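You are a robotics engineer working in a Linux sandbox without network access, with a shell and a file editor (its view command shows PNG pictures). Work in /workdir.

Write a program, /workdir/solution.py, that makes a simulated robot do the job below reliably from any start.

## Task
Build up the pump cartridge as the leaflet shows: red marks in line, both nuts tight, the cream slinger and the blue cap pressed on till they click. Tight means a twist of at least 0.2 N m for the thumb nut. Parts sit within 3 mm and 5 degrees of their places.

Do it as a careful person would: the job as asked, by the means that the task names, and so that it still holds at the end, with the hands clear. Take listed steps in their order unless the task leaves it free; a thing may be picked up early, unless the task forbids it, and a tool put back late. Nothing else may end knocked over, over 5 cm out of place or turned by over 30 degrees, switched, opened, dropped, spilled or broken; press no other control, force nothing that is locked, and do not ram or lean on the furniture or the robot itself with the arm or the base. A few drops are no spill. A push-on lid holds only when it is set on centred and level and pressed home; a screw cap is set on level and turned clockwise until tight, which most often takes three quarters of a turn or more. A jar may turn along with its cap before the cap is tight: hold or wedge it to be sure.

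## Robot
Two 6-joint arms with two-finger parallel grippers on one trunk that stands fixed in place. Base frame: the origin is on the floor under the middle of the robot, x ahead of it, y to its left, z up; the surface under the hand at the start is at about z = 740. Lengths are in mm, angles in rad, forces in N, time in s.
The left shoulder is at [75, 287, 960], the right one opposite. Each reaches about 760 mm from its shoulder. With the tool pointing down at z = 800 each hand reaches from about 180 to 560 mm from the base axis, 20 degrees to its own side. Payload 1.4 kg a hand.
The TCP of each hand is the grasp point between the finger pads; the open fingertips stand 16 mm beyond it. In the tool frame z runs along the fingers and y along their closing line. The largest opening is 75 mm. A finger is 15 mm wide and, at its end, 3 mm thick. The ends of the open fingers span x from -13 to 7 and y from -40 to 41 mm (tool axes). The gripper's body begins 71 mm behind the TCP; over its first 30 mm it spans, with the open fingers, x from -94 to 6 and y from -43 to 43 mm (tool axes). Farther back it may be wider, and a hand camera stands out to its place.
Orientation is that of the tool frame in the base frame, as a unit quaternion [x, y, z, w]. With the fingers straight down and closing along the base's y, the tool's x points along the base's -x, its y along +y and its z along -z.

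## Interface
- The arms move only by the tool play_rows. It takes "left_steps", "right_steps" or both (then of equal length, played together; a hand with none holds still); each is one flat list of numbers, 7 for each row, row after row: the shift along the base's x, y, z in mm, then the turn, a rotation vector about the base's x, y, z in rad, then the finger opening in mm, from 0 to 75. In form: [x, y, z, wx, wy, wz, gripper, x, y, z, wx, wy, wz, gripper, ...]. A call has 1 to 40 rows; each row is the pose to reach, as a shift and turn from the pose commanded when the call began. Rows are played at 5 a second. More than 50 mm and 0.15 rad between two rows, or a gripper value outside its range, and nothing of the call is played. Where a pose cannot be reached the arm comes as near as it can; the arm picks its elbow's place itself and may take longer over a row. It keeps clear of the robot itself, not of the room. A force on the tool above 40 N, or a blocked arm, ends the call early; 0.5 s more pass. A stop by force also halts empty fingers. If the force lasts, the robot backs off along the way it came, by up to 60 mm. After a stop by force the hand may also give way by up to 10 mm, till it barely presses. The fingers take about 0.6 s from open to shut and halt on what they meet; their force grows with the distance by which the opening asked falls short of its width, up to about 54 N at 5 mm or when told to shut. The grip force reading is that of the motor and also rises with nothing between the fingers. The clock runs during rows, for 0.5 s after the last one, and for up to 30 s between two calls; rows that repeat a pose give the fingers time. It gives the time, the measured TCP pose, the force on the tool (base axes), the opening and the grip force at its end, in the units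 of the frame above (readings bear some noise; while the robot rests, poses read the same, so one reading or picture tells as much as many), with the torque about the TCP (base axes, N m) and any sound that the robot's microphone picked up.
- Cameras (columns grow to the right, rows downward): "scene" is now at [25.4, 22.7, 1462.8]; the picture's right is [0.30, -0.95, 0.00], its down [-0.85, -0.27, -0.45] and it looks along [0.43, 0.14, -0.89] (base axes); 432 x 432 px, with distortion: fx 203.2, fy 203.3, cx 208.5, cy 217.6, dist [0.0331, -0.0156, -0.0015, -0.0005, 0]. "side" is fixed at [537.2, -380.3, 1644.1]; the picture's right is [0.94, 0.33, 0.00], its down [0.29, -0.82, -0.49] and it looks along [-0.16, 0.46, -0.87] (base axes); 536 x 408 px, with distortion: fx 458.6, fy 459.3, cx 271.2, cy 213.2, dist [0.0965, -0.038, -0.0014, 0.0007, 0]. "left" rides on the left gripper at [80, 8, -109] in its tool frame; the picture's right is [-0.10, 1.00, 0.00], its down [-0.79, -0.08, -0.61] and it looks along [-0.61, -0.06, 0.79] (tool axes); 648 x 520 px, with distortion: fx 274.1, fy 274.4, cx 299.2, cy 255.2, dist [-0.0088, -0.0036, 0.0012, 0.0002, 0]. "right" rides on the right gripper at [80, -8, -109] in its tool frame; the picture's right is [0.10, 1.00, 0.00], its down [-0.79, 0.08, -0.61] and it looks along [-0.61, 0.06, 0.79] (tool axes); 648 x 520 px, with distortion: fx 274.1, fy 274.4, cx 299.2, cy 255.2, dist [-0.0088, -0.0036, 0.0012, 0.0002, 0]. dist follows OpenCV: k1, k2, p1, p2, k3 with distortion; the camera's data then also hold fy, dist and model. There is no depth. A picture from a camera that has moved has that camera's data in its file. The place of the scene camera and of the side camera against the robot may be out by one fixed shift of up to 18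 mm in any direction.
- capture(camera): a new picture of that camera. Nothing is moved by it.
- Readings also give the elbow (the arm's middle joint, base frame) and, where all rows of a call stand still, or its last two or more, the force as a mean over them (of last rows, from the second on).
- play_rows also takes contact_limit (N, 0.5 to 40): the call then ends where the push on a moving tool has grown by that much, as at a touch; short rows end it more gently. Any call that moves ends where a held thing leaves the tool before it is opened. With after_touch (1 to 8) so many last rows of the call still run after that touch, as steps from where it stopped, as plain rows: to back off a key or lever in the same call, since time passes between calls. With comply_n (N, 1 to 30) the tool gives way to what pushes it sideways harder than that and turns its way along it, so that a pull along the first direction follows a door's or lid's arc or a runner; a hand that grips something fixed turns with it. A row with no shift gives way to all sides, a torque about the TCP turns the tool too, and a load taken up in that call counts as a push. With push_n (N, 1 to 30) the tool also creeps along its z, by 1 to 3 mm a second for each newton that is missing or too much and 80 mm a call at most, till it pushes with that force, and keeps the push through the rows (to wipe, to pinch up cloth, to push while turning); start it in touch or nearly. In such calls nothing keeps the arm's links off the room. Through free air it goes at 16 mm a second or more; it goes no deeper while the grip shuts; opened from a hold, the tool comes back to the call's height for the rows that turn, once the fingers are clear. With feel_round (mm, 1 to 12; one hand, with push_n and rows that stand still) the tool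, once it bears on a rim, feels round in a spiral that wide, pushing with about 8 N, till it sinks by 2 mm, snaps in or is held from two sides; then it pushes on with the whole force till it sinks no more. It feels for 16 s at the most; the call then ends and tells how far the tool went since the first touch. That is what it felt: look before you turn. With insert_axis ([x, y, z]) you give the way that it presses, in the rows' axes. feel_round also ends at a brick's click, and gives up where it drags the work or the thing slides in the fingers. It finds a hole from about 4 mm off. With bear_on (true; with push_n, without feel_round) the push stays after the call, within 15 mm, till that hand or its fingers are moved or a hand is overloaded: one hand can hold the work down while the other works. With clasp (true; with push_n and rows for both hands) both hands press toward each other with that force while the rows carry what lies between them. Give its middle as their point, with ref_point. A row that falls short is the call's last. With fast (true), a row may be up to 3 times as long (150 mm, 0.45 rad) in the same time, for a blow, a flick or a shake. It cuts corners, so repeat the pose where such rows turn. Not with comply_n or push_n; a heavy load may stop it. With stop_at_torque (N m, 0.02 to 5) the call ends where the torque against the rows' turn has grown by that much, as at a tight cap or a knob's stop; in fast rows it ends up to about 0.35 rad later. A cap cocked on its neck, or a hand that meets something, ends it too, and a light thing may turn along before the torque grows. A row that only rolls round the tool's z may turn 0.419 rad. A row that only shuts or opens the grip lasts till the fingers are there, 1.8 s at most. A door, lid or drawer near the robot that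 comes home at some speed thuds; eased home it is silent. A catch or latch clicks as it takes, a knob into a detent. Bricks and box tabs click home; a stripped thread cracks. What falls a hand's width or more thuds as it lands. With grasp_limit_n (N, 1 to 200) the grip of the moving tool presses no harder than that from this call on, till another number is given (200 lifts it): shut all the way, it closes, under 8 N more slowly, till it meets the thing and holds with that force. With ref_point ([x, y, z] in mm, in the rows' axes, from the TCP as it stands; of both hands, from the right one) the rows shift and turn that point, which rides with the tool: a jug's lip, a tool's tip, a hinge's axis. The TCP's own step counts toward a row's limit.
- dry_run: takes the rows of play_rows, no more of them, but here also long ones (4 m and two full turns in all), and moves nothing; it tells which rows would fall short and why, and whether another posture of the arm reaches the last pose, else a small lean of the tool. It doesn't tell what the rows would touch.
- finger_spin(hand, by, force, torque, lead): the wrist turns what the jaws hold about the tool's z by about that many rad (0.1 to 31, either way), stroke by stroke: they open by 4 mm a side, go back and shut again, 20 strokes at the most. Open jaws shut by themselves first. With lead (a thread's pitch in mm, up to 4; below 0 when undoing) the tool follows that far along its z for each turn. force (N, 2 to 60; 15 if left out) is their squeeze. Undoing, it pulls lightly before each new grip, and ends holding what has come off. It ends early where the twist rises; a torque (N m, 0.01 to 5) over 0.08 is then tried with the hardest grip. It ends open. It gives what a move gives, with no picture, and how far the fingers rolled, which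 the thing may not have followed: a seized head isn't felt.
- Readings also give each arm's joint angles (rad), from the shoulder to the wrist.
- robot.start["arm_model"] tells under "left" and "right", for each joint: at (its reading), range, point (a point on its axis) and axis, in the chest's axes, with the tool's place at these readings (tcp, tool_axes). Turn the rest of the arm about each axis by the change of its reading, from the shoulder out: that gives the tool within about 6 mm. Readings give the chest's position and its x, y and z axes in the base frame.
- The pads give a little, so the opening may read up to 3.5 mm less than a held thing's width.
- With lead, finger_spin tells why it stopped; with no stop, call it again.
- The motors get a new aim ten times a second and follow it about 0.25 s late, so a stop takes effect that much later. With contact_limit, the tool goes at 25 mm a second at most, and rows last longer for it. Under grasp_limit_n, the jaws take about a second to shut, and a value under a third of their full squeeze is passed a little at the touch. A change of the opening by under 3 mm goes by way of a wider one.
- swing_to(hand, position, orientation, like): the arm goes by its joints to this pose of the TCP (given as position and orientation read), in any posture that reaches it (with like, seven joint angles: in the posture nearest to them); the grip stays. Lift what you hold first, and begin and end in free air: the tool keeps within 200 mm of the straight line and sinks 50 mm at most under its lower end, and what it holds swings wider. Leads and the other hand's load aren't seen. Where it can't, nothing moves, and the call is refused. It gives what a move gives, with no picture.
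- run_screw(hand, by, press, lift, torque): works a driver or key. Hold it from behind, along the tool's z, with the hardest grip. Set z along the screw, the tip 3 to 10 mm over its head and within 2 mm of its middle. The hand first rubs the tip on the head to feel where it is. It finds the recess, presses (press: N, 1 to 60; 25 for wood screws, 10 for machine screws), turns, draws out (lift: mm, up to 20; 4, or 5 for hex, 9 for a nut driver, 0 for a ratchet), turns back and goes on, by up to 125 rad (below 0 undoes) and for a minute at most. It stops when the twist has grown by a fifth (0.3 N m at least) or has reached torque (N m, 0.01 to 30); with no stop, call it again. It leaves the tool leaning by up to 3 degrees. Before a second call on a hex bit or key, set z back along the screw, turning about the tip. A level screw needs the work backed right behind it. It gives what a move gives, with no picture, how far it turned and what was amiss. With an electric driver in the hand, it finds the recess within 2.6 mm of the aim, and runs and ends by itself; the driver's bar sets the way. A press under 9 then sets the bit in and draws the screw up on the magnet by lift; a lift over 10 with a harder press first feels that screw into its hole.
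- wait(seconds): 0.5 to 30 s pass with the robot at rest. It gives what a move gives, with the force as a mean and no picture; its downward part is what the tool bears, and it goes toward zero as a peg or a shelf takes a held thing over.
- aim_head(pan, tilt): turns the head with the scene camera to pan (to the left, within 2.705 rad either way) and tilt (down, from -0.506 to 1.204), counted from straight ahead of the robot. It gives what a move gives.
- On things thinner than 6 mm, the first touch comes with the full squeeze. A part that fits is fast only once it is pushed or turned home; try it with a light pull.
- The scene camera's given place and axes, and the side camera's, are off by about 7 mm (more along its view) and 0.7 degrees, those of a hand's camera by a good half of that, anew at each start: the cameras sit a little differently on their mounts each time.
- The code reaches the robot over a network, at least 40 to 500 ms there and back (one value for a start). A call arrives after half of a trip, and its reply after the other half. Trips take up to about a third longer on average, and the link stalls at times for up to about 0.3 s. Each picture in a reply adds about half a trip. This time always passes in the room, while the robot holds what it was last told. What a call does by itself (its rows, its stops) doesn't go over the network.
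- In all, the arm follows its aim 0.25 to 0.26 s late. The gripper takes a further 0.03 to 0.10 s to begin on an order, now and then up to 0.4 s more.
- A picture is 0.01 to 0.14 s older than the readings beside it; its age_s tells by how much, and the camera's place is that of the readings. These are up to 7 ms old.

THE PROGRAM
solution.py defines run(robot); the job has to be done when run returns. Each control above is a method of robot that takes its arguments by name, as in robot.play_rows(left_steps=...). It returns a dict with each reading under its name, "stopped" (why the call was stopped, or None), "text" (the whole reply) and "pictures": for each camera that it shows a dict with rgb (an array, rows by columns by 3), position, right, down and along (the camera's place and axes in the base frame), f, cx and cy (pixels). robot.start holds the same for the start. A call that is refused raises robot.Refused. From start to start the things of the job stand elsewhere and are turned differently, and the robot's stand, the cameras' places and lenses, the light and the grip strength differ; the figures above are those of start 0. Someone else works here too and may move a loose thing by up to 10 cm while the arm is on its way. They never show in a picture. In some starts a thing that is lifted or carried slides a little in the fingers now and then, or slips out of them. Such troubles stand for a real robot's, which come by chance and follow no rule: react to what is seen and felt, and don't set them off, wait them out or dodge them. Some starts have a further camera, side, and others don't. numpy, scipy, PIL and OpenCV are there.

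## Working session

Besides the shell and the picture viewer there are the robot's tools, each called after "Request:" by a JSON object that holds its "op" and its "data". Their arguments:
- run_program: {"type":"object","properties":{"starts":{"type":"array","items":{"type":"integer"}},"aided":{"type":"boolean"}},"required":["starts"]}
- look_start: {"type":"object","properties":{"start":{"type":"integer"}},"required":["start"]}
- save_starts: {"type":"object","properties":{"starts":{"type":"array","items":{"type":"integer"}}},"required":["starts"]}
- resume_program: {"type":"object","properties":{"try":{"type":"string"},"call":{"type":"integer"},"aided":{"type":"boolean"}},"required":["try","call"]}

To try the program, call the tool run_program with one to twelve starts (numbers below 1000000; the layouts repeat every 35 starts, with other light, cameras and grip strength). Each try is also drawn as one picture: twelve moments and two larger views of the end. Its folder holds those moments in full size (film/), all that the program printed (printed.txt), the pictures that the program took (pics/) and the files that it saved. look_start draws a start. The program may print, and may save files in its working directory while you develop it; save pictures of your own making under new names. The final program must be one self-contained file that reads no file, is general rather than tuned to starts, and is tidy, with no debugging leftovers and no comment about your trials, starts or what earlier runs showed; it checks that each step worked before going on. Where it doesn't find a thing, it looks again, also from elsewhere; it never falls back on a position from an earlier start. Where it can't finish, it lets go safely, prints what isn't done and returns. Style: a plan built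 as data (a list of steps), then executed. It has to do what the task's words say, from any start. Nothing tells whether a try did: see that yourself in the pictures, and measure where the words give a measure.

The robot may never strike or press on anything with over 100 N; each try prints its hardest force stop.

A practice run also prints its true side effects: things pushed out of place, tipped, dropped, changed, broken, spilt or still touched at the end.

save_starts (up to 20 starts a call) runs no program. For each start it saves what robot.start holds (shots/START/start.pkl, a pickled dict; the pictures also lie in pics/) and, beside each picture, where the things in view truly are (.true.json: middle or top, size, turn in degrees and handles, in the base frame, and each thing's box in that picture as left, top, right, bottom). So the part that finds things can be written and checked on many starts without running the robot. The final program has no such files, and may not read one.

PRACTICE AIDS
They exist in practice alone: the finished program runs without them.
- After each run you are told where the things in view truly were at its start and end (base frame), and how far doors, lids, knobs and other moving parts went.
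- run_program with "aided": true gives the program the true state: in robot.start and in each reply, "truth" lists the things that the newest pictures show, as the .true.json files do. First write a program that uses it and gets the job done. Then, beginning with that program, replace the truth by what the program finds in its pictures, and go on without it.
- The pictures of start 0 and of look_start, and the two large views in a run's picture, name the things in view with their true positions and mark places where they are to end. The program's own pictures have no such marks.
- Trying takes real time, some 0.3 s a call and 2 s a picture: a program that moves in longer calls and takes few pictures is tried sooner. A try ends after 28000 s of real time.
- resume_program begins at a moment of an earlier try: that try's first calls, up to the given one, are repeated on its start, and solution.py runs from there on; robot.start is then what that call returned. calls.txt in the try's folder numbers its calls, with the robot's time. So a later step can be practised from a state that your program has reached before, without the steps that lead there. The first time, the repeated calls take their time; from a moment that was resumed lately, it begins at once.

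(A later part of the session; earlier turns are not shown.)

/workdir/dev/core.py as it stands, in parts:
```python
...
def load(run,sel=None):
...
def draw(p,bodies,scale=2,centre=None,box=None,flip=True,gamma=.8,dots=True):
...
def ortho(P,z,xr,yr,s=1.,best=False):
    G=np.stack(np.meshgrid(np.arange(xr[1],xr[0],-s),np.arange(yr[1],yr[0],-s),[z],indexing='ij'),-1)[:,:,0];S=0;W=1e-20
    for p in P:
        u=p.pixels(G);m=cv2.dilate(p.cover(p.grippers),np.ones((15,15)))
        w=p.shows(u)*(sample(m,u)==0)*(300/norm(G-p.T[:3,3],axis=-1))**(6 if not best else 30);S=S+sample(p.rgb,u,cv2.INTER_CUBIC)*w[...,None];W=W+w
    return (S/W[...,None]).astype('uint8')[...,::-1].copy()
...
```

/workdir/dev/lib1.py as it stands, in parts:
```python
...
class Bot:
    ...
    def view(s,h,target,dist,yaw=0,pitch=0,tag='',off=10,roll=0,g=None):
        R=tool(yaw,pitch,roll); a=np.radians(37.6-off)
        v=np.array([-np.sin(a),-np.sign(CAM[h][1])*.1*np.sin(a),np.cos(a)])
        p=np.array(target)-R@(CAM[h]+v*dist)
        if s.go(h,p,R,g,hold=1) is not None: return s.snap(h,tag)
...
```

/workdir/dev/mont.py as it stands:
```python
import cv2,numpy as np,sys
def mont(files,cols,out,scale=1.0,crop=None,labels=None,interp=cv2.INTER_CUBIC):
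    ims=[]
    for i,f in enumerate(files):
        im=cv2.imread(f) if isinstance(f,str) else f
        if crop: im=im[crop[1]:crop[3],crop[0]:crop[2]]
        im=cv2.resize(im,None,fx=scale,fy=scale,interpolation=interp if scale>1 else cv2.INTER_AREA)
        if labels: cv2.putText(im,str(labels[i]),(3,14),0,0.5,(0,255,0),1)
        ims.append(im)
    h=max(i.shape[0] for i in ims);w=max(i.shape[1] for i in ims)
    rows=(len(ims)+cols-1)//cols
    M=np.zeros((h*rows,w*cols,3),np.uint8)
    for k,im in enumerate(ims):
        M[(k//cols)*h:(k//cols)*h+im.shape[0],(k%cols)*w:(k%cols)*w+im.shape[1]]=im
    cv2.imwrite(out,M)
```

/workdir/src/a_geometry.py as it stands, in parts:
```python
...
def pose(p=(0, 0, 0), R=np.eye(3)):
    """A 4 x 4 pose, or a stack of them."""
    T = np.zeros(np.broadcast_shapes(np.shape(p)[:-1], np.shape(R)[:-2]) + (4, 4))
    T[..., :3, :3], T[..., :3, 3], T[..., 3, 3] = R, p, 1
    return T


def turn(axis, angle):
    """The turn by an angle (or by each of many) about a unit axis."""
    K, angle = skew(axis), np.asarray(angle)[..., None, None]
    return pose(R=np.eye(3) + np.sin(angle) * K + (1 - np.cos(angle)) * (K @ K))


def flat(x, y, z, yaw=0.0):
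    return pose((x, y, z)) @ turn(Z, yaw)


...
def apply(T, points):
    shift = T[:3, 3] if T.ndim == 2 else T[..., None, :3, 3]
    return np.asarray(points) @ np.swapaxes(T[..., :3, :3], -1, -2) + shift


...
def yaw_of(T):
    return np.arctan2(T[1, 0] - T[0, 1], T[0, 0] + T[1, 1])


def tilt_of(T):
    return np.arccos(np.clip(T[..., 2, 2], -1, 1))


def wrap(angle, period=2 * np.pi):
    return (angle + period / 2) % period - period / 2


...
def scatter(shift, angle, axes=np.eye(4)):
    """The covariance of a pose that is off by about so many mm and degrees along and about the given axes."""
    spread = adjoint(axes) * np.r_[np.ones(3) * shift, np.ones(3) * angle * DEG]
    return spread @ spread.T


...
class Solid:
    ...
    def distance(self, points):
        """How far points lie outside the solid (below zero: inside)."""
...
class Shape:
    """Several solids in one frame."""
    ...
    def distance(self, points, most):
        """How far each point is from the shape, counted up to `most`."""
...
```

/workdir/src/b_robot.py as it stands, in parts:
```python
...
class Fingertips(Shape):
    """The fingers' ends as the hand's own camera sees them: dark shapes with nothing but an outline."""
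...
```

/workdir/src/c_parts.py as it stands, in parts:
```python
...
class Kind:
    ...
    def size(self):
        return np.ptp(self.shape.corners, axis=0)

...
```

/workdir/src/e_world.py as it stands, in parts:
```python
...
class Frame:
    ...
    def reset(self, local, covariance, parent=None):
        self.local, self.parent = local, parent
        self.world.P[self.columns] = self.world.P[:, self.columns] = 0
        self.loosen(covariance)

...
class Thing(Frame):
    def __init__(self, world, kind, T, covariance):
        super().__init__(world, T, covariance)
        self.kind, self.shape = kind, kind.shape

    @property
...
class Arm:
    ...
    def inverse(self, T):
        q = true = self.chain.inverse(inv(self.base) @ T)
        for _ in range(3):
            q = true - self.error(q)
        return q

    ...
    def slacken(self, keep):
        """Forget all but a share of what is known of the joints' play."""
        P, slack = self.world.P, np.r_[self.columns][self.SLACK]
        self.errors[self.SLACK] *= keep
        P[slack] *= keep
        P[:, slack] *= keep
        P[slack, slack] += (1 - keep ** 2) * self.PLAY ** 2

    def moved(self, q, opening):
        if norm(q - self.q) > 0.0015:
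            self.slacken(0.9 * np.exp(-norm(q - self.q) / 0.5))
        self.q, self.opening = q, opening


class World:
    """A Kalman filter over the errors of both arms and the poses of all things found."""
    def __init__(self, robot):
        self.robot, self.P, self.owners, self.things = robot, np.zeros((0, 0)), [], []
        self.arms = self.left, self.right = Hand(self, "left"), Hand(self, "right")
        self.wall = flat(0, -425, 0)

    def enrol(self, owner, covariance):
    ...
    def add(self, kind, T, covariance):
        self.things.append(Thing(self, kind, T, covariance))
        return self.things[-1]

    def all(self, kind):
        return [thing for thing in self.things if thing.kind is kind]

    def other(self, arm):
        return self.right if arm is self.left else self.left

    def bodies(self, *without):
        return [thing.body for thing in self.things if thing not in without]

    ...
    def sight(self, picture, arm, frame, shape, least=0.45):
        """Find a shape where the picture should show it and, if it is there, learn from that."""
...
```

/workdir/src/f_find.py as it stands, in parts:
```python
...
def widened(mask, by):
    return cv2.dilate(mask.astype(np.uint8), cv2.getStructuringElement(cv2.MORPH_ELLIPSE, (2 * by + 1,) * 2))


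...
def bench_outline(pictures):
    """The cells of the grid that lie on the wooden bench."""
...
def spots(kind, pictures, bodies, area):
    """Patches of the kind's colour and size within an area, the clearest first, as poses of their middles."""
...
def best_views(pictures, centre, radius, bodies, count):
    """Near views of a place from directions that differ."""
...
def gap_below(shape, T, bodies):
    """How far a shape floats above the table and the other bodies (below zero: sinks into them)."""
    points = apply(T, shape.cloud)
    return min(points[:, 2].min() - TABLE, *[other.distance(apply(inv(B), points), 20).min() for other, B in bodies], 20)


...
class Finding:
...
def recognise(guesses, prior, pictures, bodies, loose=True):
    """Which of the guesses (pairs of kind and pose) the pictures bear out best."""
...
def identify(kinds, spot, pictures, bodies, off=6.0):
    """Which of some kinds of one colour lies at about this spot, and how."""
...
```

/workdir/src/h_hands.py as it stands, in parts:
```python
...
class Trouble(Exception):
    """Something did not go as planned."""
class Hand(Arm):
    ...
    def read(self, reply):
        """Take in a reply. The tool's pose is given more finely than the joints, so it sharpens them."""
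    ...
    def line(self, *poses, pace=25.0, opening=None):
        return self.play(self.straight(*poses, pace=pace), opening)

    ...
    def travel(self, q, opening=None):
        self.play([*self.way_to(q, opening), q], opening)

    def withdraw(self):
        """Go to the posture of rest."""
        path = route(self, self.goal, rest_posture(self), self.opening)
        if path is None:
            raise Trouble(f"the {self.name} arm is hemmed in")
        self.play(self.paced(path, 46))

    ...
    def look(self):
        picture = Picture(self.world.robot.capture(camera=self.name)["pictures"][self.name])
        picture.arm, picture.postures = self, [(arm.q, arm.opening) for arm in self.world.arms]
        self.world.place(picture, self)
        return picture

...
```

```bash
cd /workdir; cat > src/j_survey.py <<'E'


# ---------------------------------------------------------------- taking stock of the bench

# Where the cameras go for a view of the whole bench: x, y, z, and the tool's yaw and pitch in degrees.
OUTLOOKS = {"left": [(260, 200, 1000, -60, 5), (230, 60, 1020, -25, -5), (330, 20, 1010, -15, 15),
                     (400, 150, 1010, -10, 15), (420, 330, 1010, 0, 15), (390, 480, 1010, 10, 15),
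                     (340, 600, 1010, 25, 12), (230, 500, 1030, 10, -5), (220, 290, 1030, 0, -10)],
            "right": [(220, -290, 1030, 0, -10), (420, -290, 1010, 0, 15), (400, -150, 1010, 10, 15),
                      (330, -20, 1010, 15, 15), (230, -60, 1020, 25, -5), (260, -200, 1000, 60, 5)]}
LOOSE_PARTS = [PLATES, ROTORS, [NUT, NUT, BUSH], [SLINGER], [CAP], [VALVE], [SHORT_VANE] * 2,
               [LONG_VANE] * 2, [WASHER] * 2, [PIN] * 2]
FIXTURES = [STAND, LEAFLET, PARTS_TRAY, PLATE_TRAY]


def sweep(world):
    """Pictures of the whole bench from both hands."""
    pictures = []
    for arm in world.arms:
        world.other(arm).withdraw()
        for x, y, z, yaw, pitch in OUTLOOKS[arm.name] * (arm.held is None):
            T = flat(x, y, z, yaw * DEG) @ turn(Y, -pitch * DEG) @ DOWN @ pose(-arm.chain.mount[:3, 3])
            arm.travel(arm.chain.inverse(T), 2)
            pictures.append(arm.look())
    world.right.withdraw()
    return pictures


def calibrate(world, pictures, doubt):
    """Learn the arms' errors afresh from the fingertips and the fixtures that the pictures show."""
    now = [(arm.q, arm.opening) for arm in world.arms]
    world.P[:] = 0
    world.P[:len(doubt), :len(doubt)] = doubt
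    for thing in world.things:
        thing.reset(flat(*thing.T[:2, 3], TABLE, yaw_of(thing.T)), scatter((10, 10, 0.1), (0.02, 0.02, 2)))
    if world.things:
        pictures = sorted(pictures, key=lambda picture: picture.distance(world.things[0].centre))
    for k, picture in enumerate(pictures):
        for arm, posture in zip(world.arms, picture.postures):
            arm.moved(*posture)
        arm = picture.arm
        arm.slacken(0)
        if sum(earlier.arm is arm for earlier in pictures[:k]) < 3:
            world.sight(picture, arm, arm, Fingertips(arm.opening))
        for thing in world.things:
            world.sight(picture, arm, thing, thing.shape, 0.45 if thing.kind is STAND else 0.3)
    for arm, posture in zip(world.arms, now):
        arm.moved(*posture)


def find_fixture(world, kind, pictures, area):
    """The pictures don't agree yet, so the stand is sought in single ones."""
    best = Finding()
    known = [thing.body for thing in world.things if thing.kind.colour is not WOOD]
    for spot in islice(spots(kind, pictures, known, area), 4):
        singles = [[view.picture] for view in best_views(pictures, spot[:3, 3], 100, [], 3)]
        for some in singles if kind is STAND else [pictures]:
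            best = max(best, identify([kind], spot, some, world.bodies(), 15), key=lambda finding: finding.merit)
            if best.merit > (0.62 if kind is STAND else 0.4):
                return best
    return best


def find_loose(world, kinds, pictures):
    """Add those of some kinds of one colour that the world model lacks and the pictures show."""
    missing = list(kinds)
    for thing in world.things:
        if thing.kind in missing:
            missing.remove(thing.kind)
    known = [thing.body for thing in world.things if thing.kind.colour is not WOOD]
    doubtful = []

    def accept(finding):
        if finding.kind in missing and gap_below(finding.kind.shape, finding.T, world.bodies()) > -6:
            missing.remove(finding.kind)
            world.add(finding.kind, finding.T, scatter(3, 3)).merit = finding.merit

    for spot in islice(spots(kinds[0], pictures, known, world.bench), len(missing) + 2 if missing else 0):
        finding = identify(list(dict.fromkeys(missing)), spot, pictures, world.bodies())
        if finding.merit > 0.35:
            accept(finding)
        elif finding.merit > 0.12:
            doubtful.append(finding)
        if not missing:
            return
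    for finding in sorted(doubtful, key=lambda finding: -finding.merit):
        accept(finding)


def find_fixtures(world, pictures):
    doubt = world.P.copy()
    calibrate(world, pictures, doubt)
    for kind in FIXTURES:
        finding = find_fixture(world, kind, pictures, widened(bench_outline(pictures), 40 * (kind is LEAFLET)))
        if finding.merit < 0.3:
            raise Trouble(f"the {kind.name} is not to be seen")
        world.add(kind, finding.T, scatter(2, 2)).merit = finding.merit
        if kind in (STAND, FIXTURES[-1]):
            calibrate(world, pictures, doubt)
    world.bench = bench_outline(pictures)
    outline = GRID[world.bench > 0][:, :2].astype(np.float32)
    square = turn(Z, wrap(cv2.minAreaRect(outline)[2] * DEG, np.pi / 2))
    world.wall = square @ pose((0, (outline @ square[:2, 1]).min() + 5, 0))


def find_parts(world, pictures):
    tray, = world.all(PARTS_TRAY)
    for kind, nests in NESTS.items():
        for T in tray.T @ nests:
            if len(world.all(kind)) < 2 and all(norm(thing.T[:3, 3] - T[:3, 3]) > 15 for thing in world.all(kind)):
                finding = recognise([(kind, T)], scatter((1.5, 1.5, 0.5), 1), pictures, world.bodies(), False)
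                if finding.merit > 0.3:
                    world.add(kind, finding.T, scatter(2, 2)).merit = finding.merit
    for kinds in LOOSE_PARTS:
        find_loose(world, kinds, pictures)
E
python - <<'E'
p='/workdir/src/e_world.py';s=open(p).read()
s=s.replace("        self.kind, self.shape = kind, kind.shape\n","        self.kind, self.shape, self.merit, self.fitted = kind, kind.shape, 0.0, False\n")
s=s.replace("        self.wall = flat(0, -425, 0)\n","        self.wall, self.bench = flat(0, -425, 0), None\n")
open(p,'w').write(s)
E
cat > dev/t14.py <<'E'
from core import *
def survey(r):
    t0=time.time();P=load(os.path.basename(glob.glob(f'/workdir/runs/01[134]_start{r}')[0]));w=World(None)
    P=[p for p in P if p.name[:4] not in('c013','c014')]
    for p in P: p.arm=getattr(w,p.h);p.postures=[p.state[a.name] for a in w.arms]
    try: find_fixtures(w,P)
    except Trouble as e: print(r,e);return w,P
    t1=time.time();find_parts(w,P);print(r,f'[{t1-t0:.0f}+{time.time()-t1:.0f}s] wall {w.wall[1,3]:.0f} {yaw_of(w.wall)/DEG:.0f}/{yaw_of(w.things[2].T)/DEG:.0f} n={len(w.things)}',end=' ')
    tr={(t['name'],)+tuple(np.round(np.array(t['centre'])/6)):t for p in P for t in p.truth or []}.values()
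    for t in tr:
        ks=[x for x in w.things if x.kind.name.split()[-1]==t['name'].split()[-1] and (x.kind.name==t['name'] or x.kind in(STAND,WASHER,VALVE))]
        x=min(ks,key=lambda x:norm(x.centre-t['centre'])) if ks else None
        if x is None or norm(x.centre-t['centre'])>5 or abs(wrap(tilt_of(x.T)/DEG-t['tilt'],180 if x.kind.reversible else 360))>5 or (x.kind.alike<3 and t['tilt']<45 and abs(wrap(yaw_of(x.T)/DEG-t['yaw'],360/x.kind.alike))>12):
            print('| BAD',t['name'],t['tilt'],t['yaw'],x and ((x.centre-t['centre']).round(),round(tilt_of(x.T)/DEG),round(yaw_of(x.T)/DEG)),end=' ')
    print(*[f'{t.kind.name}:{t.merit:.2f}' for t in w.things if t.merit<.35],flush=True);return w,P
if __name__=='__main__':
  out=[]
  for r in map(int,sys.argv[2:]):
    w,P=survey(r);pickle.dump((w,P),open(f'sv{r}.pkl','wb'));o=[]
    for t in w.things:
        if t.kind.size[0]<100 and t.kind not in NESTS:
            p=best_views(P,t.centre,t.shape.radius,[],1)[0].picture;b=int(2.6*t.shape.radius*274/p.distance(t.centre))+8;o.append(cv2.resize(draw(p,[t.body],max(1,round(110/b)),t.centre,b),(110,110),interpolation=cv2.INTER_AREA))
    out+=o+[np.zeros((110,110,3),'uint8')]*(10-len(o))
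  mont(out,10,f'/workdir/v/{sys.argv[1]}.png')
E
cat >> dev/core.py <<'E'
import copyreg
KINDS={k.name:k for k in list(globals().values()) if isinstance(k,Kind)}
def _kind(n): return KINDS[n]
def _shape(n): return KINDS[n].shape
def _solids(s): return Shape(*s)
copyreg.pickle(Kind,lambda k:(_kind,(k.name,)))
copyreg.pickle(Shape,lambda s:next(((_shape,(k.name,)) for k in KINDS.values() if k.shape is s),None) or (gripper,(round(2*(s.solids[0].high[:,1].min()+.1),1),)))
E
cd dev; (python t14.py a $(seq 105 116) > a.log 2>&1 &) ; timeout 570 python t14.py b $(seq 117 128); cat a.log
```

```text
117 [10+27s] wall -551 1/179 n=22 | BAD cartridge stand 0 -16.0 (array([-6.,  9.,  0.]), 0, -15) | BAD thick stator ring 0 41.0 (array([-11.,   6.,  -0.]), 0, 43) | BAD middle plate 0 -22.0 (array([-16.,   7.,  -1.]), 0, 159) | BAD thin stator ring 12 -57.0 (array([-18.,   5.,  -1.]), 12, -56) | BAD end cover 13 -84.0 (array([-13.,  13.,  -1.]), 13, 98) | BAD tall rotor 32 34.0 None | BAD short rotor 0 19.0 (array([-13.,  10.,  -1.]), 1, 20) | BAD long vane 0 -92.0 (array([-3.,  6.,  5.]), 0, 88) | BAD short vane 0 -113.0 (array([-4.,  7., -0.]), 1, 69) | BAD dowel pin 0 -92.0 (array([285., 176., -12.]), 88, 76) | BAD clamp washer 0 -92.0 (array([ 2.,  7., -5.]), 1, -6) | BAD long vane 0 -92.0 (array([-2.,  6.,  4.]), 1, 87) | BAD short vane 0 -135.0 (array([-6.,  5., -1.]), 0, 46) | BAD dowel pin 0 -92.0 (array([287., 231., -12.]), 88, 76) | BAD clamp washer 0 -92.0 (array([ 4.,  7., -5.]), 0, -7) | BAD bearing bush 0 119.0 (array([ 5.,  4., -1.]), 0, 2) | BAD exhaust valve 0 180.0 (array([-9.,  8., -0.]), 0, 0) | BAD thumb nut 0 -179.0 (array([-1.,  9., -0.]), 0, 1) | BAD thumb nut 0 73.0 (array([ 6.,  7., -0.]), 0, -1) | BAD gas ballast cap 0 132.0 None leaflet:0.31 long vane:0.35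 dowel pin:0.12
118 the leaflet is not to be seen
119 [9+14s] wall -545 0/0 n=24 thumb nut:0.34 short vane:0.31
120 [8+25s] wall -400 0/-0 n=23 | BAD middle plate 24 80.0 None | BAD tall rotor 0 54.0 (array([-12.,  -1.,   0.]), 0, 39) | BAD short rotor 29 -17.0 (array([-2.,  0.,  1.]), 29, 135) tall rotor:0.22
121 [8+13s] wall -420 0/-2 n=24 | BAD cartridge stand 0 80.0 (array([ 20., -13.,  -0.]), 0, 78) | BAD thick stator ring 0 116.0 (array([24., -6., -1.]), 0, 114) | BAD middle plate 0 29.0 (array([32., -7., -1.]), 0, -153) | BAD thin stator ring 10 171.0 (array([ 33., -18.,   4.]), 5, 159) | BAD end cover 0 -122.0 (array([29., -4., -1.]), 0, -123) | BAD tall rotor 0 6.0 (array([ 18., -15.,  -1.]), 1, 3) | BAD short rotor 0 -172.0 (array([33., -3., -1.]), 0, 6) | BAD long vane 0 -90.0 (array([13., -5., -1.]), 0, 88) | BAD short vane 0 129.0 (array([20., -7., -1.]), 0, 125) | BAD dowel pin 0 -90.0 (array([12., -7., -0.]), 1, -2) | BAD clamp washer 0 -90.0 (array([10., -6., -1.]), 0, -2) | BAD long vane 0 -90.0 (array([11., -5., -1.]), 0, 88) | BAD dowel pin 0 -90.0 (array([10., -7., -0.]), 0, -2) | BAD clamp washer 0 -90.0 (array([ 9., -7., -1.]), 0, -2) | BAD bearing bush 0 -78.0 (array([  8., -16.,  -0.]), 0, -1) | BAD exhaust valve 0 -156.0 (array([18., -8., -1.]), 0, -2) | BAD short vane 0 127.0 (array([  7., -16.,  -1.]), 0, 128) thin stator ring:0.31
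122 [8+21s] wall -458 0/-1 n=24 | BAD cartridge stand 0 8.0 (array([ 3., -6., -0.]), 0, 7) | BAD thick stator ring 0 -93.0 (array([237., 244.,   4.]), 0, -100) | BAD middle plate 0 106.0 (array([  8.,   4., -10.]), 0, 105) | BAD thin stator ring 16 -83.0 (array([  44., -366.,   -4.]), 0, -94) | BAD end cover 0 -99.0 (array([-267.,  113.,   -5.]), 16, 96) | BAD tall rotor 32 -3.0 (array([ 5., -2., -1.]), 32, -3) | BAD short rotor 32 -34.0 (array([-0., -6., -8.]), 0, 96) | BAD clamp washer 0 -90.0 (array([-3., -5., -0.]), 0, -1) | BAD short vane 0 175.0 (array([-5., -3., -1.]), 0, 175) | BAD clamp washer 0 -90.0 (array([-4., -5., -0.]), 0, -1) | BAD exhaust valve 0 129.0 (array([ 0., -7., -0.]), 0, 0) leaflet:0.32 short rotor:0.13
123 [8+13s] wall -508 0/-2 n=24 | BAD cartridge stand 0 -133.0 (array([-5., -8.,  0.]), 0, -133) | BAD thin stator ring 10 -92.0 (array([-5., -9.,  4.]), 3, -83) | BAD end cover 0 -122.0 (array([-5., -6., -2.]), 0, -122) | BAD tall rotor 0 -69.0 (array([ 2., -6., -2.]), 0, 111) | BAD short rotor 0 -85.0 (array([-4., -9., -1.]), 0, 94) | BAD long vane 0 -91.0 (array([-8., -7., -1.]), 1, 88) | BAD short vane 0 -111.0 (array([-6., -6., -1.]), 0, 69) | BAD dowel pin 0 -91.0 (array([-8., -7., -0.]), 0, -2) | BAD clamp washer 0 -91.0 (array([-9., -7., -0.]), 1, -2) | BAD long vane 0 -91.0 (array([-8., -7., -1.]), 1, 89) | BAD short vane 0 170.0 (array([-6., -7., -0.]), 0, 170) | BAD clamp washer 0 -91.0 (array([-9., -7., -0.]), 1, -2) | BAD bearing bush 0 -121.0 (array([-10.,  -8.,  -0.]), 1, -1) | BAD exhaust valve 0 127.0 (array([-6., -6., -0.]), 0, 0) | BAD dowel pin 0 -91.0 (array([-8., -7., -0.]), 1, -2) leaflet:0.34 thin stator ring:0.30
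124 [8+18s] wall -545 0/-0 n=24 | BAD middle plate 0 172.0 (array([ 4.,  3., -2.]), 0, 172) | BAD thin stator ring 0 -88.0 (array([ 5.,  1., -1.]), 0, -88) | BAD tall rotor 32 11.0 (array([ 4.,  2., -3.]), 33, -3) | BAD short vane 0 151.0 (array([-1.,  5.,  0.]), 0, 147) tall rotor:0.32
125 [8+12s] wall -450 0/-0 n=24 | BAD cartridge stand 0 84.0 (array([-8., -0.,  0.]), 0, -97) | BAD thick stator ring 0 -27.0 (array([-8.,  2., -0.]), 0, -27) | BAD middle plate 0 76.0 (array([-8.,  1.,  0.]), 0, 76) | BAD thin stator ring 18 84.0 (array([-6.,  3., -0.]), 19, 83) | BAD end cover 0 88.0 (array([-6.,  2., -0.]), 0, 88) | BAD tall rotor 0 58.0 (array([-7.,  1., -0.]), 0, 59) | BAD short rotor 0 -121.0 (array([-6.,  3., -1.]), 0, 59) | BAD long vane 0 -90.0 (array([-9.,  0., -1.]), 0, 90) | BAD short vane 0 124.0 (array([-11.,   0.,  -0.]), 0, 125) | BAD dowel pin 0 -90.0 (array([-9., -0., -0.]), 1, 0) | BAD clamp washer 0 -90.0 (array([-10.,  -0.,  -0.]), 0, 0) | BAD long vane 0 -90.0 (array([-9., -0., -1.]), 0, 90) | BAD short vane 0 150.0 (array([-12.,  -1.,  -1.]), 0, 149) | BAD dowel pin 0 -90.0 (array([-9., -0., -0.]), 0, 0) | BAD clamp washer 0 -90.0 (array([-10.,  -0.,  -0.]), 0, 0) | BAD bearing bush 0 -19.0 (array([-7.,  1., -1.]), 0, 0) | BAD exhaust valve 0 97.0 (array([-7., -0.,  0.]), 0, 0) 
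126 the leaflet is not to be seen
127 [8+20s] wall -548 0/-0 n=23 | BAD middle plate 17 -40.0 None | BAD thin stator ring 0 -82.0 (array([-4., -2., -6.]), 1, -82) | BAD end cover 0 -99.0 (array([-4., -3., -6.]), 1, -99) | BAD short rotor 0 110.0 (array([ -3.,   1., -10.]), 1, 110) | BAD clamp washer 0 -90.0 (array([-5.,  0., -0.]), 1, 0) | BAD short vane 0 -167.0 (array([-5.,  1., -1.]), 0, 14) | BAD clamp washer 0 -90.0 (array([-5.,  1., -0.]), 1, 0) 
128 [8+27s] wall -492 0/1 n=24 | BAD cartridge stand 0 -147.0 (array([-5.,  5., -0.]), 0, -147) | BAD thick stator ring 0 -156.0 (array([-7.,  6., -2.]), 0, -156) | BAD middle plate 11 -105.0 (array([-15.,  -2.,   4.]), 2, 86) | BAD thin stator ring 0 -149.0 (array([-9.,  3., -2.]), 0, -149) | BAD end cover 0 -47.0 (array([-4.,  5., -2.]), 0, -46) | BAD tall rotor 0 32.0 (array([-4.,  4., -2.]), 0, 33) | BAD short rotor 0 50.0 (array([-13.,   3.,  -1.]), 1, 52) | BAD short vane 0 105.0 (array([-0.,  6., -0.]), 0, 107) | BAD dowel pin 0 -90.0 (array([-2.,  5., -0.]), 0, 1) | BAD clamp washer 0 -90.0 (array([-1.,  6., -1.]), 0, 1) | BAD short vane 0 -94.0 (array([ 1.,  5., -1.]), 0, 88) | BAD clamp washer 0 -90.0 (array([-1.,  6., -1.]), 1, 1) | BAD bearing bush 0 128.0 (array([-5.,  7.,  0.]), 1, -6) | BAD exhaust valve 180 -143.0 (array([-3.,  8., -1.]), 0, 3) | BAD dowel pin 0 -90.0 (array([-2.,  5., -0.]), 0, 1) | BAD thumb nut 0 -11.0 (array([-1.,  8., -1.]), 1, -1) middle plate:0.17 short rotor:0.34
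105 the leaflet is not to be seen
106 [9+21s] wall -548 1/1 n=23 | BAD cartridge stand 0 -79.0 (array([-1.,  9.,  0.]), 0, -78) | BAD thick stator ring 0 -163.0 (array([-4.,  6., -2.]), 0, -162) | BAD middle plate 0 80.0 (array([-11.,  11.,  -1.]), 1, 81) | BAD thin stator ring 0 14.0 (array([-8., 10., -1.]), 0, 15) | BAD end cover 15 -122.0 (array([-11.,  14.,  -3.]), 15, -122) | BAD tall rotor 0 37.0 None | BAD short rotor 0 -85.0 (array([-9., 12., -1.]), 1, 96) | BAD long vane 0 -90.0 (array([ 2.,  6., -1.]), 0, 91) | BAD short vane 0 108.0 (array([ 0., 10., -1.]), 0, 108) | BAD dowel pin 0 -90.0 (array([ 1.,  7., -0.]), 0, 1) | BAD clamp washer 0 -90.0 (array([ 4.,  9., -0.]), 1, 1) | BAD long vane 0 -90.0 (array([ 4.,  6., -1.]), 1, 91) | BAD short vane 0 159.0 (array([-3.,  7., -0.]), 1, 161) | BAD dowel pin 0 -90.0 (array([ 4.,  8., -0.]), 0, 1) | BAD clamp washer 0 -90.0 (array([ 6.,  9., -0.]), 1, 1) | BAD bearing bush 0 -18.0 (array([ 5.,  6., -1.]), 0, -2) | BAD exhaust valve 0 -47.0 (array([ 8.,  7., -0.]), 0, -1) 
107 [9+20s] wall -502 0/-1 n=24 | BAD middle plate 0 -97.0 (array([ -13., -133.,    1.]), 1, -97) | BAD thin stator ring 0 46.0 (array([5., 3., 0.]), 0, 46) | BAD end cover 0 -97.0 (array([ 20., 135.,  -1.]), 0, 82) leaflet:0.31 tall rotor:0.33
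108 [9+13s] wall -495 0/1 n=24 | BAD cartridge stand 0 -72.0 (array([-5.,  5., -0.]), 0, -71) | BAD thick stator ring 14 -173.0 (array([-9.,  1., -2.]), 14, -171) | BAD middle plate 18 111.0 (array([-306.,  -65.,    6.]), 0, -177) | BAD thin stator ring 0 134.0 (array([-6.,  2., -1.]), 0, 135) | BAD end cover 0 -178.0 (array([286.,  75.,  -9.]), 18, 110) | BAD tall rotor 0 -153.0 (array([-8.,  6., -2.]), 1, 27) | BAD short rotor 0 -179.0 (array([-13.,   2.,  -1.]), 1, 1) | BAD dowel pin 0 -90.0 (array([-3.,  4., -0.]), 0, 1) | BAD clamp washer 0 -90.0 (array([-2.,  5., -0.]), 1, 1) | BAD short vane 0 178.0 (array([-6.,  2., -0.]), 0, -5) | BAD dowel pin 0 -90.0 (array([-3.,  4., -0.]), 1, 1) | BAD clamp washer 0 -90.0 (array([-1.,  5., -0.]), 1, 1) | BAD bearing bush 0 -149.0 (array([-6.,  2., -0.]), 0, 3) | BAD exhaust valve 0 174.0 (array([-5.,  3.,  0.]), 0, 1) | BAD short vane 0 99.0 (array([-4.,  6., -1.]), 0, 101) thumb nut:0.33
109 [8+17s] wall -500 0/-0 n=24 | BAD cartridge stand 0 69.0 (array([-9., -5.,  0.]), 0, 68) | BAD thick stator ring 0 92.0 (array([-6., -3., -1.]), 0, 92) | BAD middle plate 12 -179.0 (array([-3., -4., -3.]), 12, -179) | BAD thin stator ring 16 93.0 (array([-4., -7.,  3.]), 16, 92) | BAD end cover 0 -1.0 (array([-5., -4., -1.]), 0, -2) | BAD tall rotor 34 -146.0 (array([-6., -6., -2.]), 35, 43) | BAD short rotor 0 108.0 (array([-4., -5., -1.]), 0, 108) | BAD long vane 0 -90.0 (array([-10.,  -4.,  -1.]), 0, 89) | BAD short vane 0 -126.0 (array([-8., -4., -1.]), 1, 53) | BAD dowel pin 0 -90.0 (array([-10.,  -4.,  -0.]), 0, -1) | BAD clamp washer 0 -90.0 (array([-11.,  -4.,  -1.]), 0, -1) | BAD long vane 0 -90.0 (array([-11.,  -4.,  -1.]), 1, 89) | BAD short vane 0 79.0 (array([-13.,  -3.,  -0.]), 0, 81) | BAD dowel pin 0 -90.0 (array([-10.,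  -4.,  -0.]), 0, 0) | BAD clamp washer 0 -90.0 (array([-11.,  -4.,  -0.]), 0, -1) | BAD bearing bush 0 -106.0 (array([-7., -5., -0.]), 0, 0) | BAD exhaust valve 0 -34.0 (array([-13.,  -5.,   0.]), 0, 3) thumb nut:0.31
110 [9+26s] wall -502 0/-0 n=24 | BAD cartridge stand 0 179.0 (array([ 5., -5.,  0.]), 0, 178) | BAD thick stator ring 0 27.0 (array([140., 258.,   3.]), 0, -88) | BAD middle plate 0 96.0 (array([ 7.,  1., -9.]), 1, 97) | BAD thin stator ring 0 40.0 (array([ -10., -422.,  -11.]), 0, 27) | BAD end cover 0 -88.0 (array([-114.,  152.,   -4.]), 10, 40) | BAD tall rotor 0 -82.0 (array([ 4., -6., -1.]), 0, 98) | BAD short rotor 0 84.0 (array([  9.,   5., -11.]), 0, 85) | BAD dowel pin 0 -90.0 (array([ 3., -4., -0.]), 1, 0) | BAD bearing bush 0 -110.0 (array([ 4., -5., -0.]), 0, 1) | BAD exhaust valve 0 34.0 (array([ 4., -4., -1.]), 0, 3) | BAD thumb nut 0 -90.0 (array([ 1.,  0., 14.]), 0, -7) end cover:0.19 thumb nut:0.33 thumb nut:0.13
111 [8+22s] wall -452 0/0 n=24 | BAD tall rotor 33 56.0 (array([ 0.,  1., -4.]), 32, 85) | BAD bearing bush 0 129.0 (array([ 5., -2., -1.]), 0, 0) tall rotor:0.32
112 [8+13s] wall -545 0/0 n=23 | BAD cartridge stand 0 80.0 (array([9., 3., 0.]), 0, -100) | BAD thick stator ring 0 -24.0 (array([11.,  2., -1.]), 0, -24) | BAD middle plate 10 9.0 (array([-261., -136.,    6.]), 0, 98) | BAD thin stator ring 17 40.0 (array([ 9.,  4., -3.]), 17, 40) | BAD end cover 0 -82.0 (array([285., 143., -12.]), 9, 9) | BAD tall rotor 0 -176.0 (array([12.,  2., -1.]), 0, 4) | BAD short rotor 0 92.0 (array([10.,  3., -1.]), 0, 92) | BAD long vane 0 -90.0 (array([11.,  3., -1.]), 1, 90) | BAD short vane 0 -125.0 (array([11.,  3., -1.]), 0, 56) | BAD dowel pin 0 -90.0 (array([11.,  4., -0.]), 0, 0) | BAD clamp washer 0 -90.0 (array([10.,  4., -1.]), 0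, 0) | BAD long vane 0 -90.0 (array([10.,  4., -1.]), 1, 90) | BAD short vane 0 0.0 (array([-40., -18.,  -1.]), 0, 56) | BAD dowel pin 0 -90.0 (array([10.,  4., -0.]), 1, 0) | BAD clamp washer 0 -90.0 (array([10.,  4., -1.]), 0, 0) | BAD bearing bush 0 175.0 (array([11.,  4., -0.]), 0, 2) | BAD exhaust valve 0 -85.0 (array([10.,  3., -0.]), 0, -2) | BAD thumb nut 0 14.0 (array([10.,  3., -1.]), 0, -1) end cover:0.29
113 [9+17s] wall -500 0/4 n=24 | BAD middle plate 0 15.0 (array([-5.,  1., -1.]), 0, -165) | BAD thin stator ring 10 105.0 (array([-7.,  1., -1.]), 10, 105) thumb nut:0.26 thumb nut:0.24
114 the leaflet is not to be seen
115 [9+13s] wall -495 0/1 n=24 | BAD cartridge stand 0 -84.0 (array([-7.,  7., -0.]), 0, -83) | BAD thick stator ring 13 -81.0 (array([-14.,   2.,  -2.]), 13, -79) | BAD middle plate 0 140.0 (array([-9.,  4., -2.]), 0, 141) | BAD thin stator ring 0 117.0 (array([-15.,   5.,  -1.]), 0, 118) | BAD end cover 0 -177.0 (array([-13.,   4.,  -1.]), 0, -176) | BAD tall rotor 0 -137.0 (array([-7.,  9., -2.]), 0, 45) | BAD short rotor 119 -155.0 (array([-13.,  10.,  -2.]), 120, -22) | BAD long vane 0 -90.0 (array([-4.,  4., -1.]), 0, 91) | BAD short vane 0 -118.0 (array([-5.,  7., -1.]), 0, 64) | BAD dowel pin 0 -90.0 (array([-4.,  5., -0.]), 0, 1) | BAD clamp washer 0 -90.0 (array([-2.,  5., -0.]), 1, 1) | BAD short vane 0 -74.0 (array([ 0.,  7., -0.]), 0, 109) | BAD dowel pin 0 -90.0 (array([-3.,  5., -0.]), 0, 1) | BAD clamp washer 0 -90.0 (array([-1.,  6., -0.]), 1, 1) | BAD bearing bush 0 89.0 (array([-5.,  6., -0.]), 0, 0) | BAD exhaust valve 0 126.0 (array([-7.,  4., -0.]), 0, 2) 
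116 [9+12s] wall -452 0/-0 n=24 | BAD middle plate 0 -86.0 (array([114., -80.,   1.]), 0, 94) | BAD end cover 0 94.0 (array([-117.,   76.,   -3.]), 1, 94) | BAD clamp washer 0 -90.0 (array([-5., -1., -0.]), 0, 0) | BAD long vane 0 -90.0 (array([-5., -2., -1.]), 0, 90) | BAD short vane 0 -114.0 (array([-4., -4., -1.]), 0, 66) | BAD clamp washer 0 -90.0 (array([-5., -1., -1.]), 0, 0) | BAD bearing bush 0 85.0 (array([-5., -4.,  0.]), 1, 2) 
```

```bash
cd /workdir/dev; cat > t18.py <<'E'
from core import *
out=[]
for r in map(int,sys.argv[1:]):
    w,P=pickle.load(open(f'sv{r}.pkl','rb'))
    im=ortho(P,753,(140,900),(-560,880),2.)
    for t in w.things:
        for s in t.shape.solids[:1]:
            c=apply(t.T,s.low);cv2.polylines(im,[np.int32(np.c_[880-c[:,1],900-c[:,0]]/2)],True,(0,255,0))
    y=int((880-w.wall[1,3])/2);cv2.line(im,(y,0),(y,400),(0,0,255));out.append(im)
mont(out,2,'/workdir/v/a.png',labels=sys.argv[1:])
E
python t18.py 110 122 127 117 105 120
```

```text
(no output)
```

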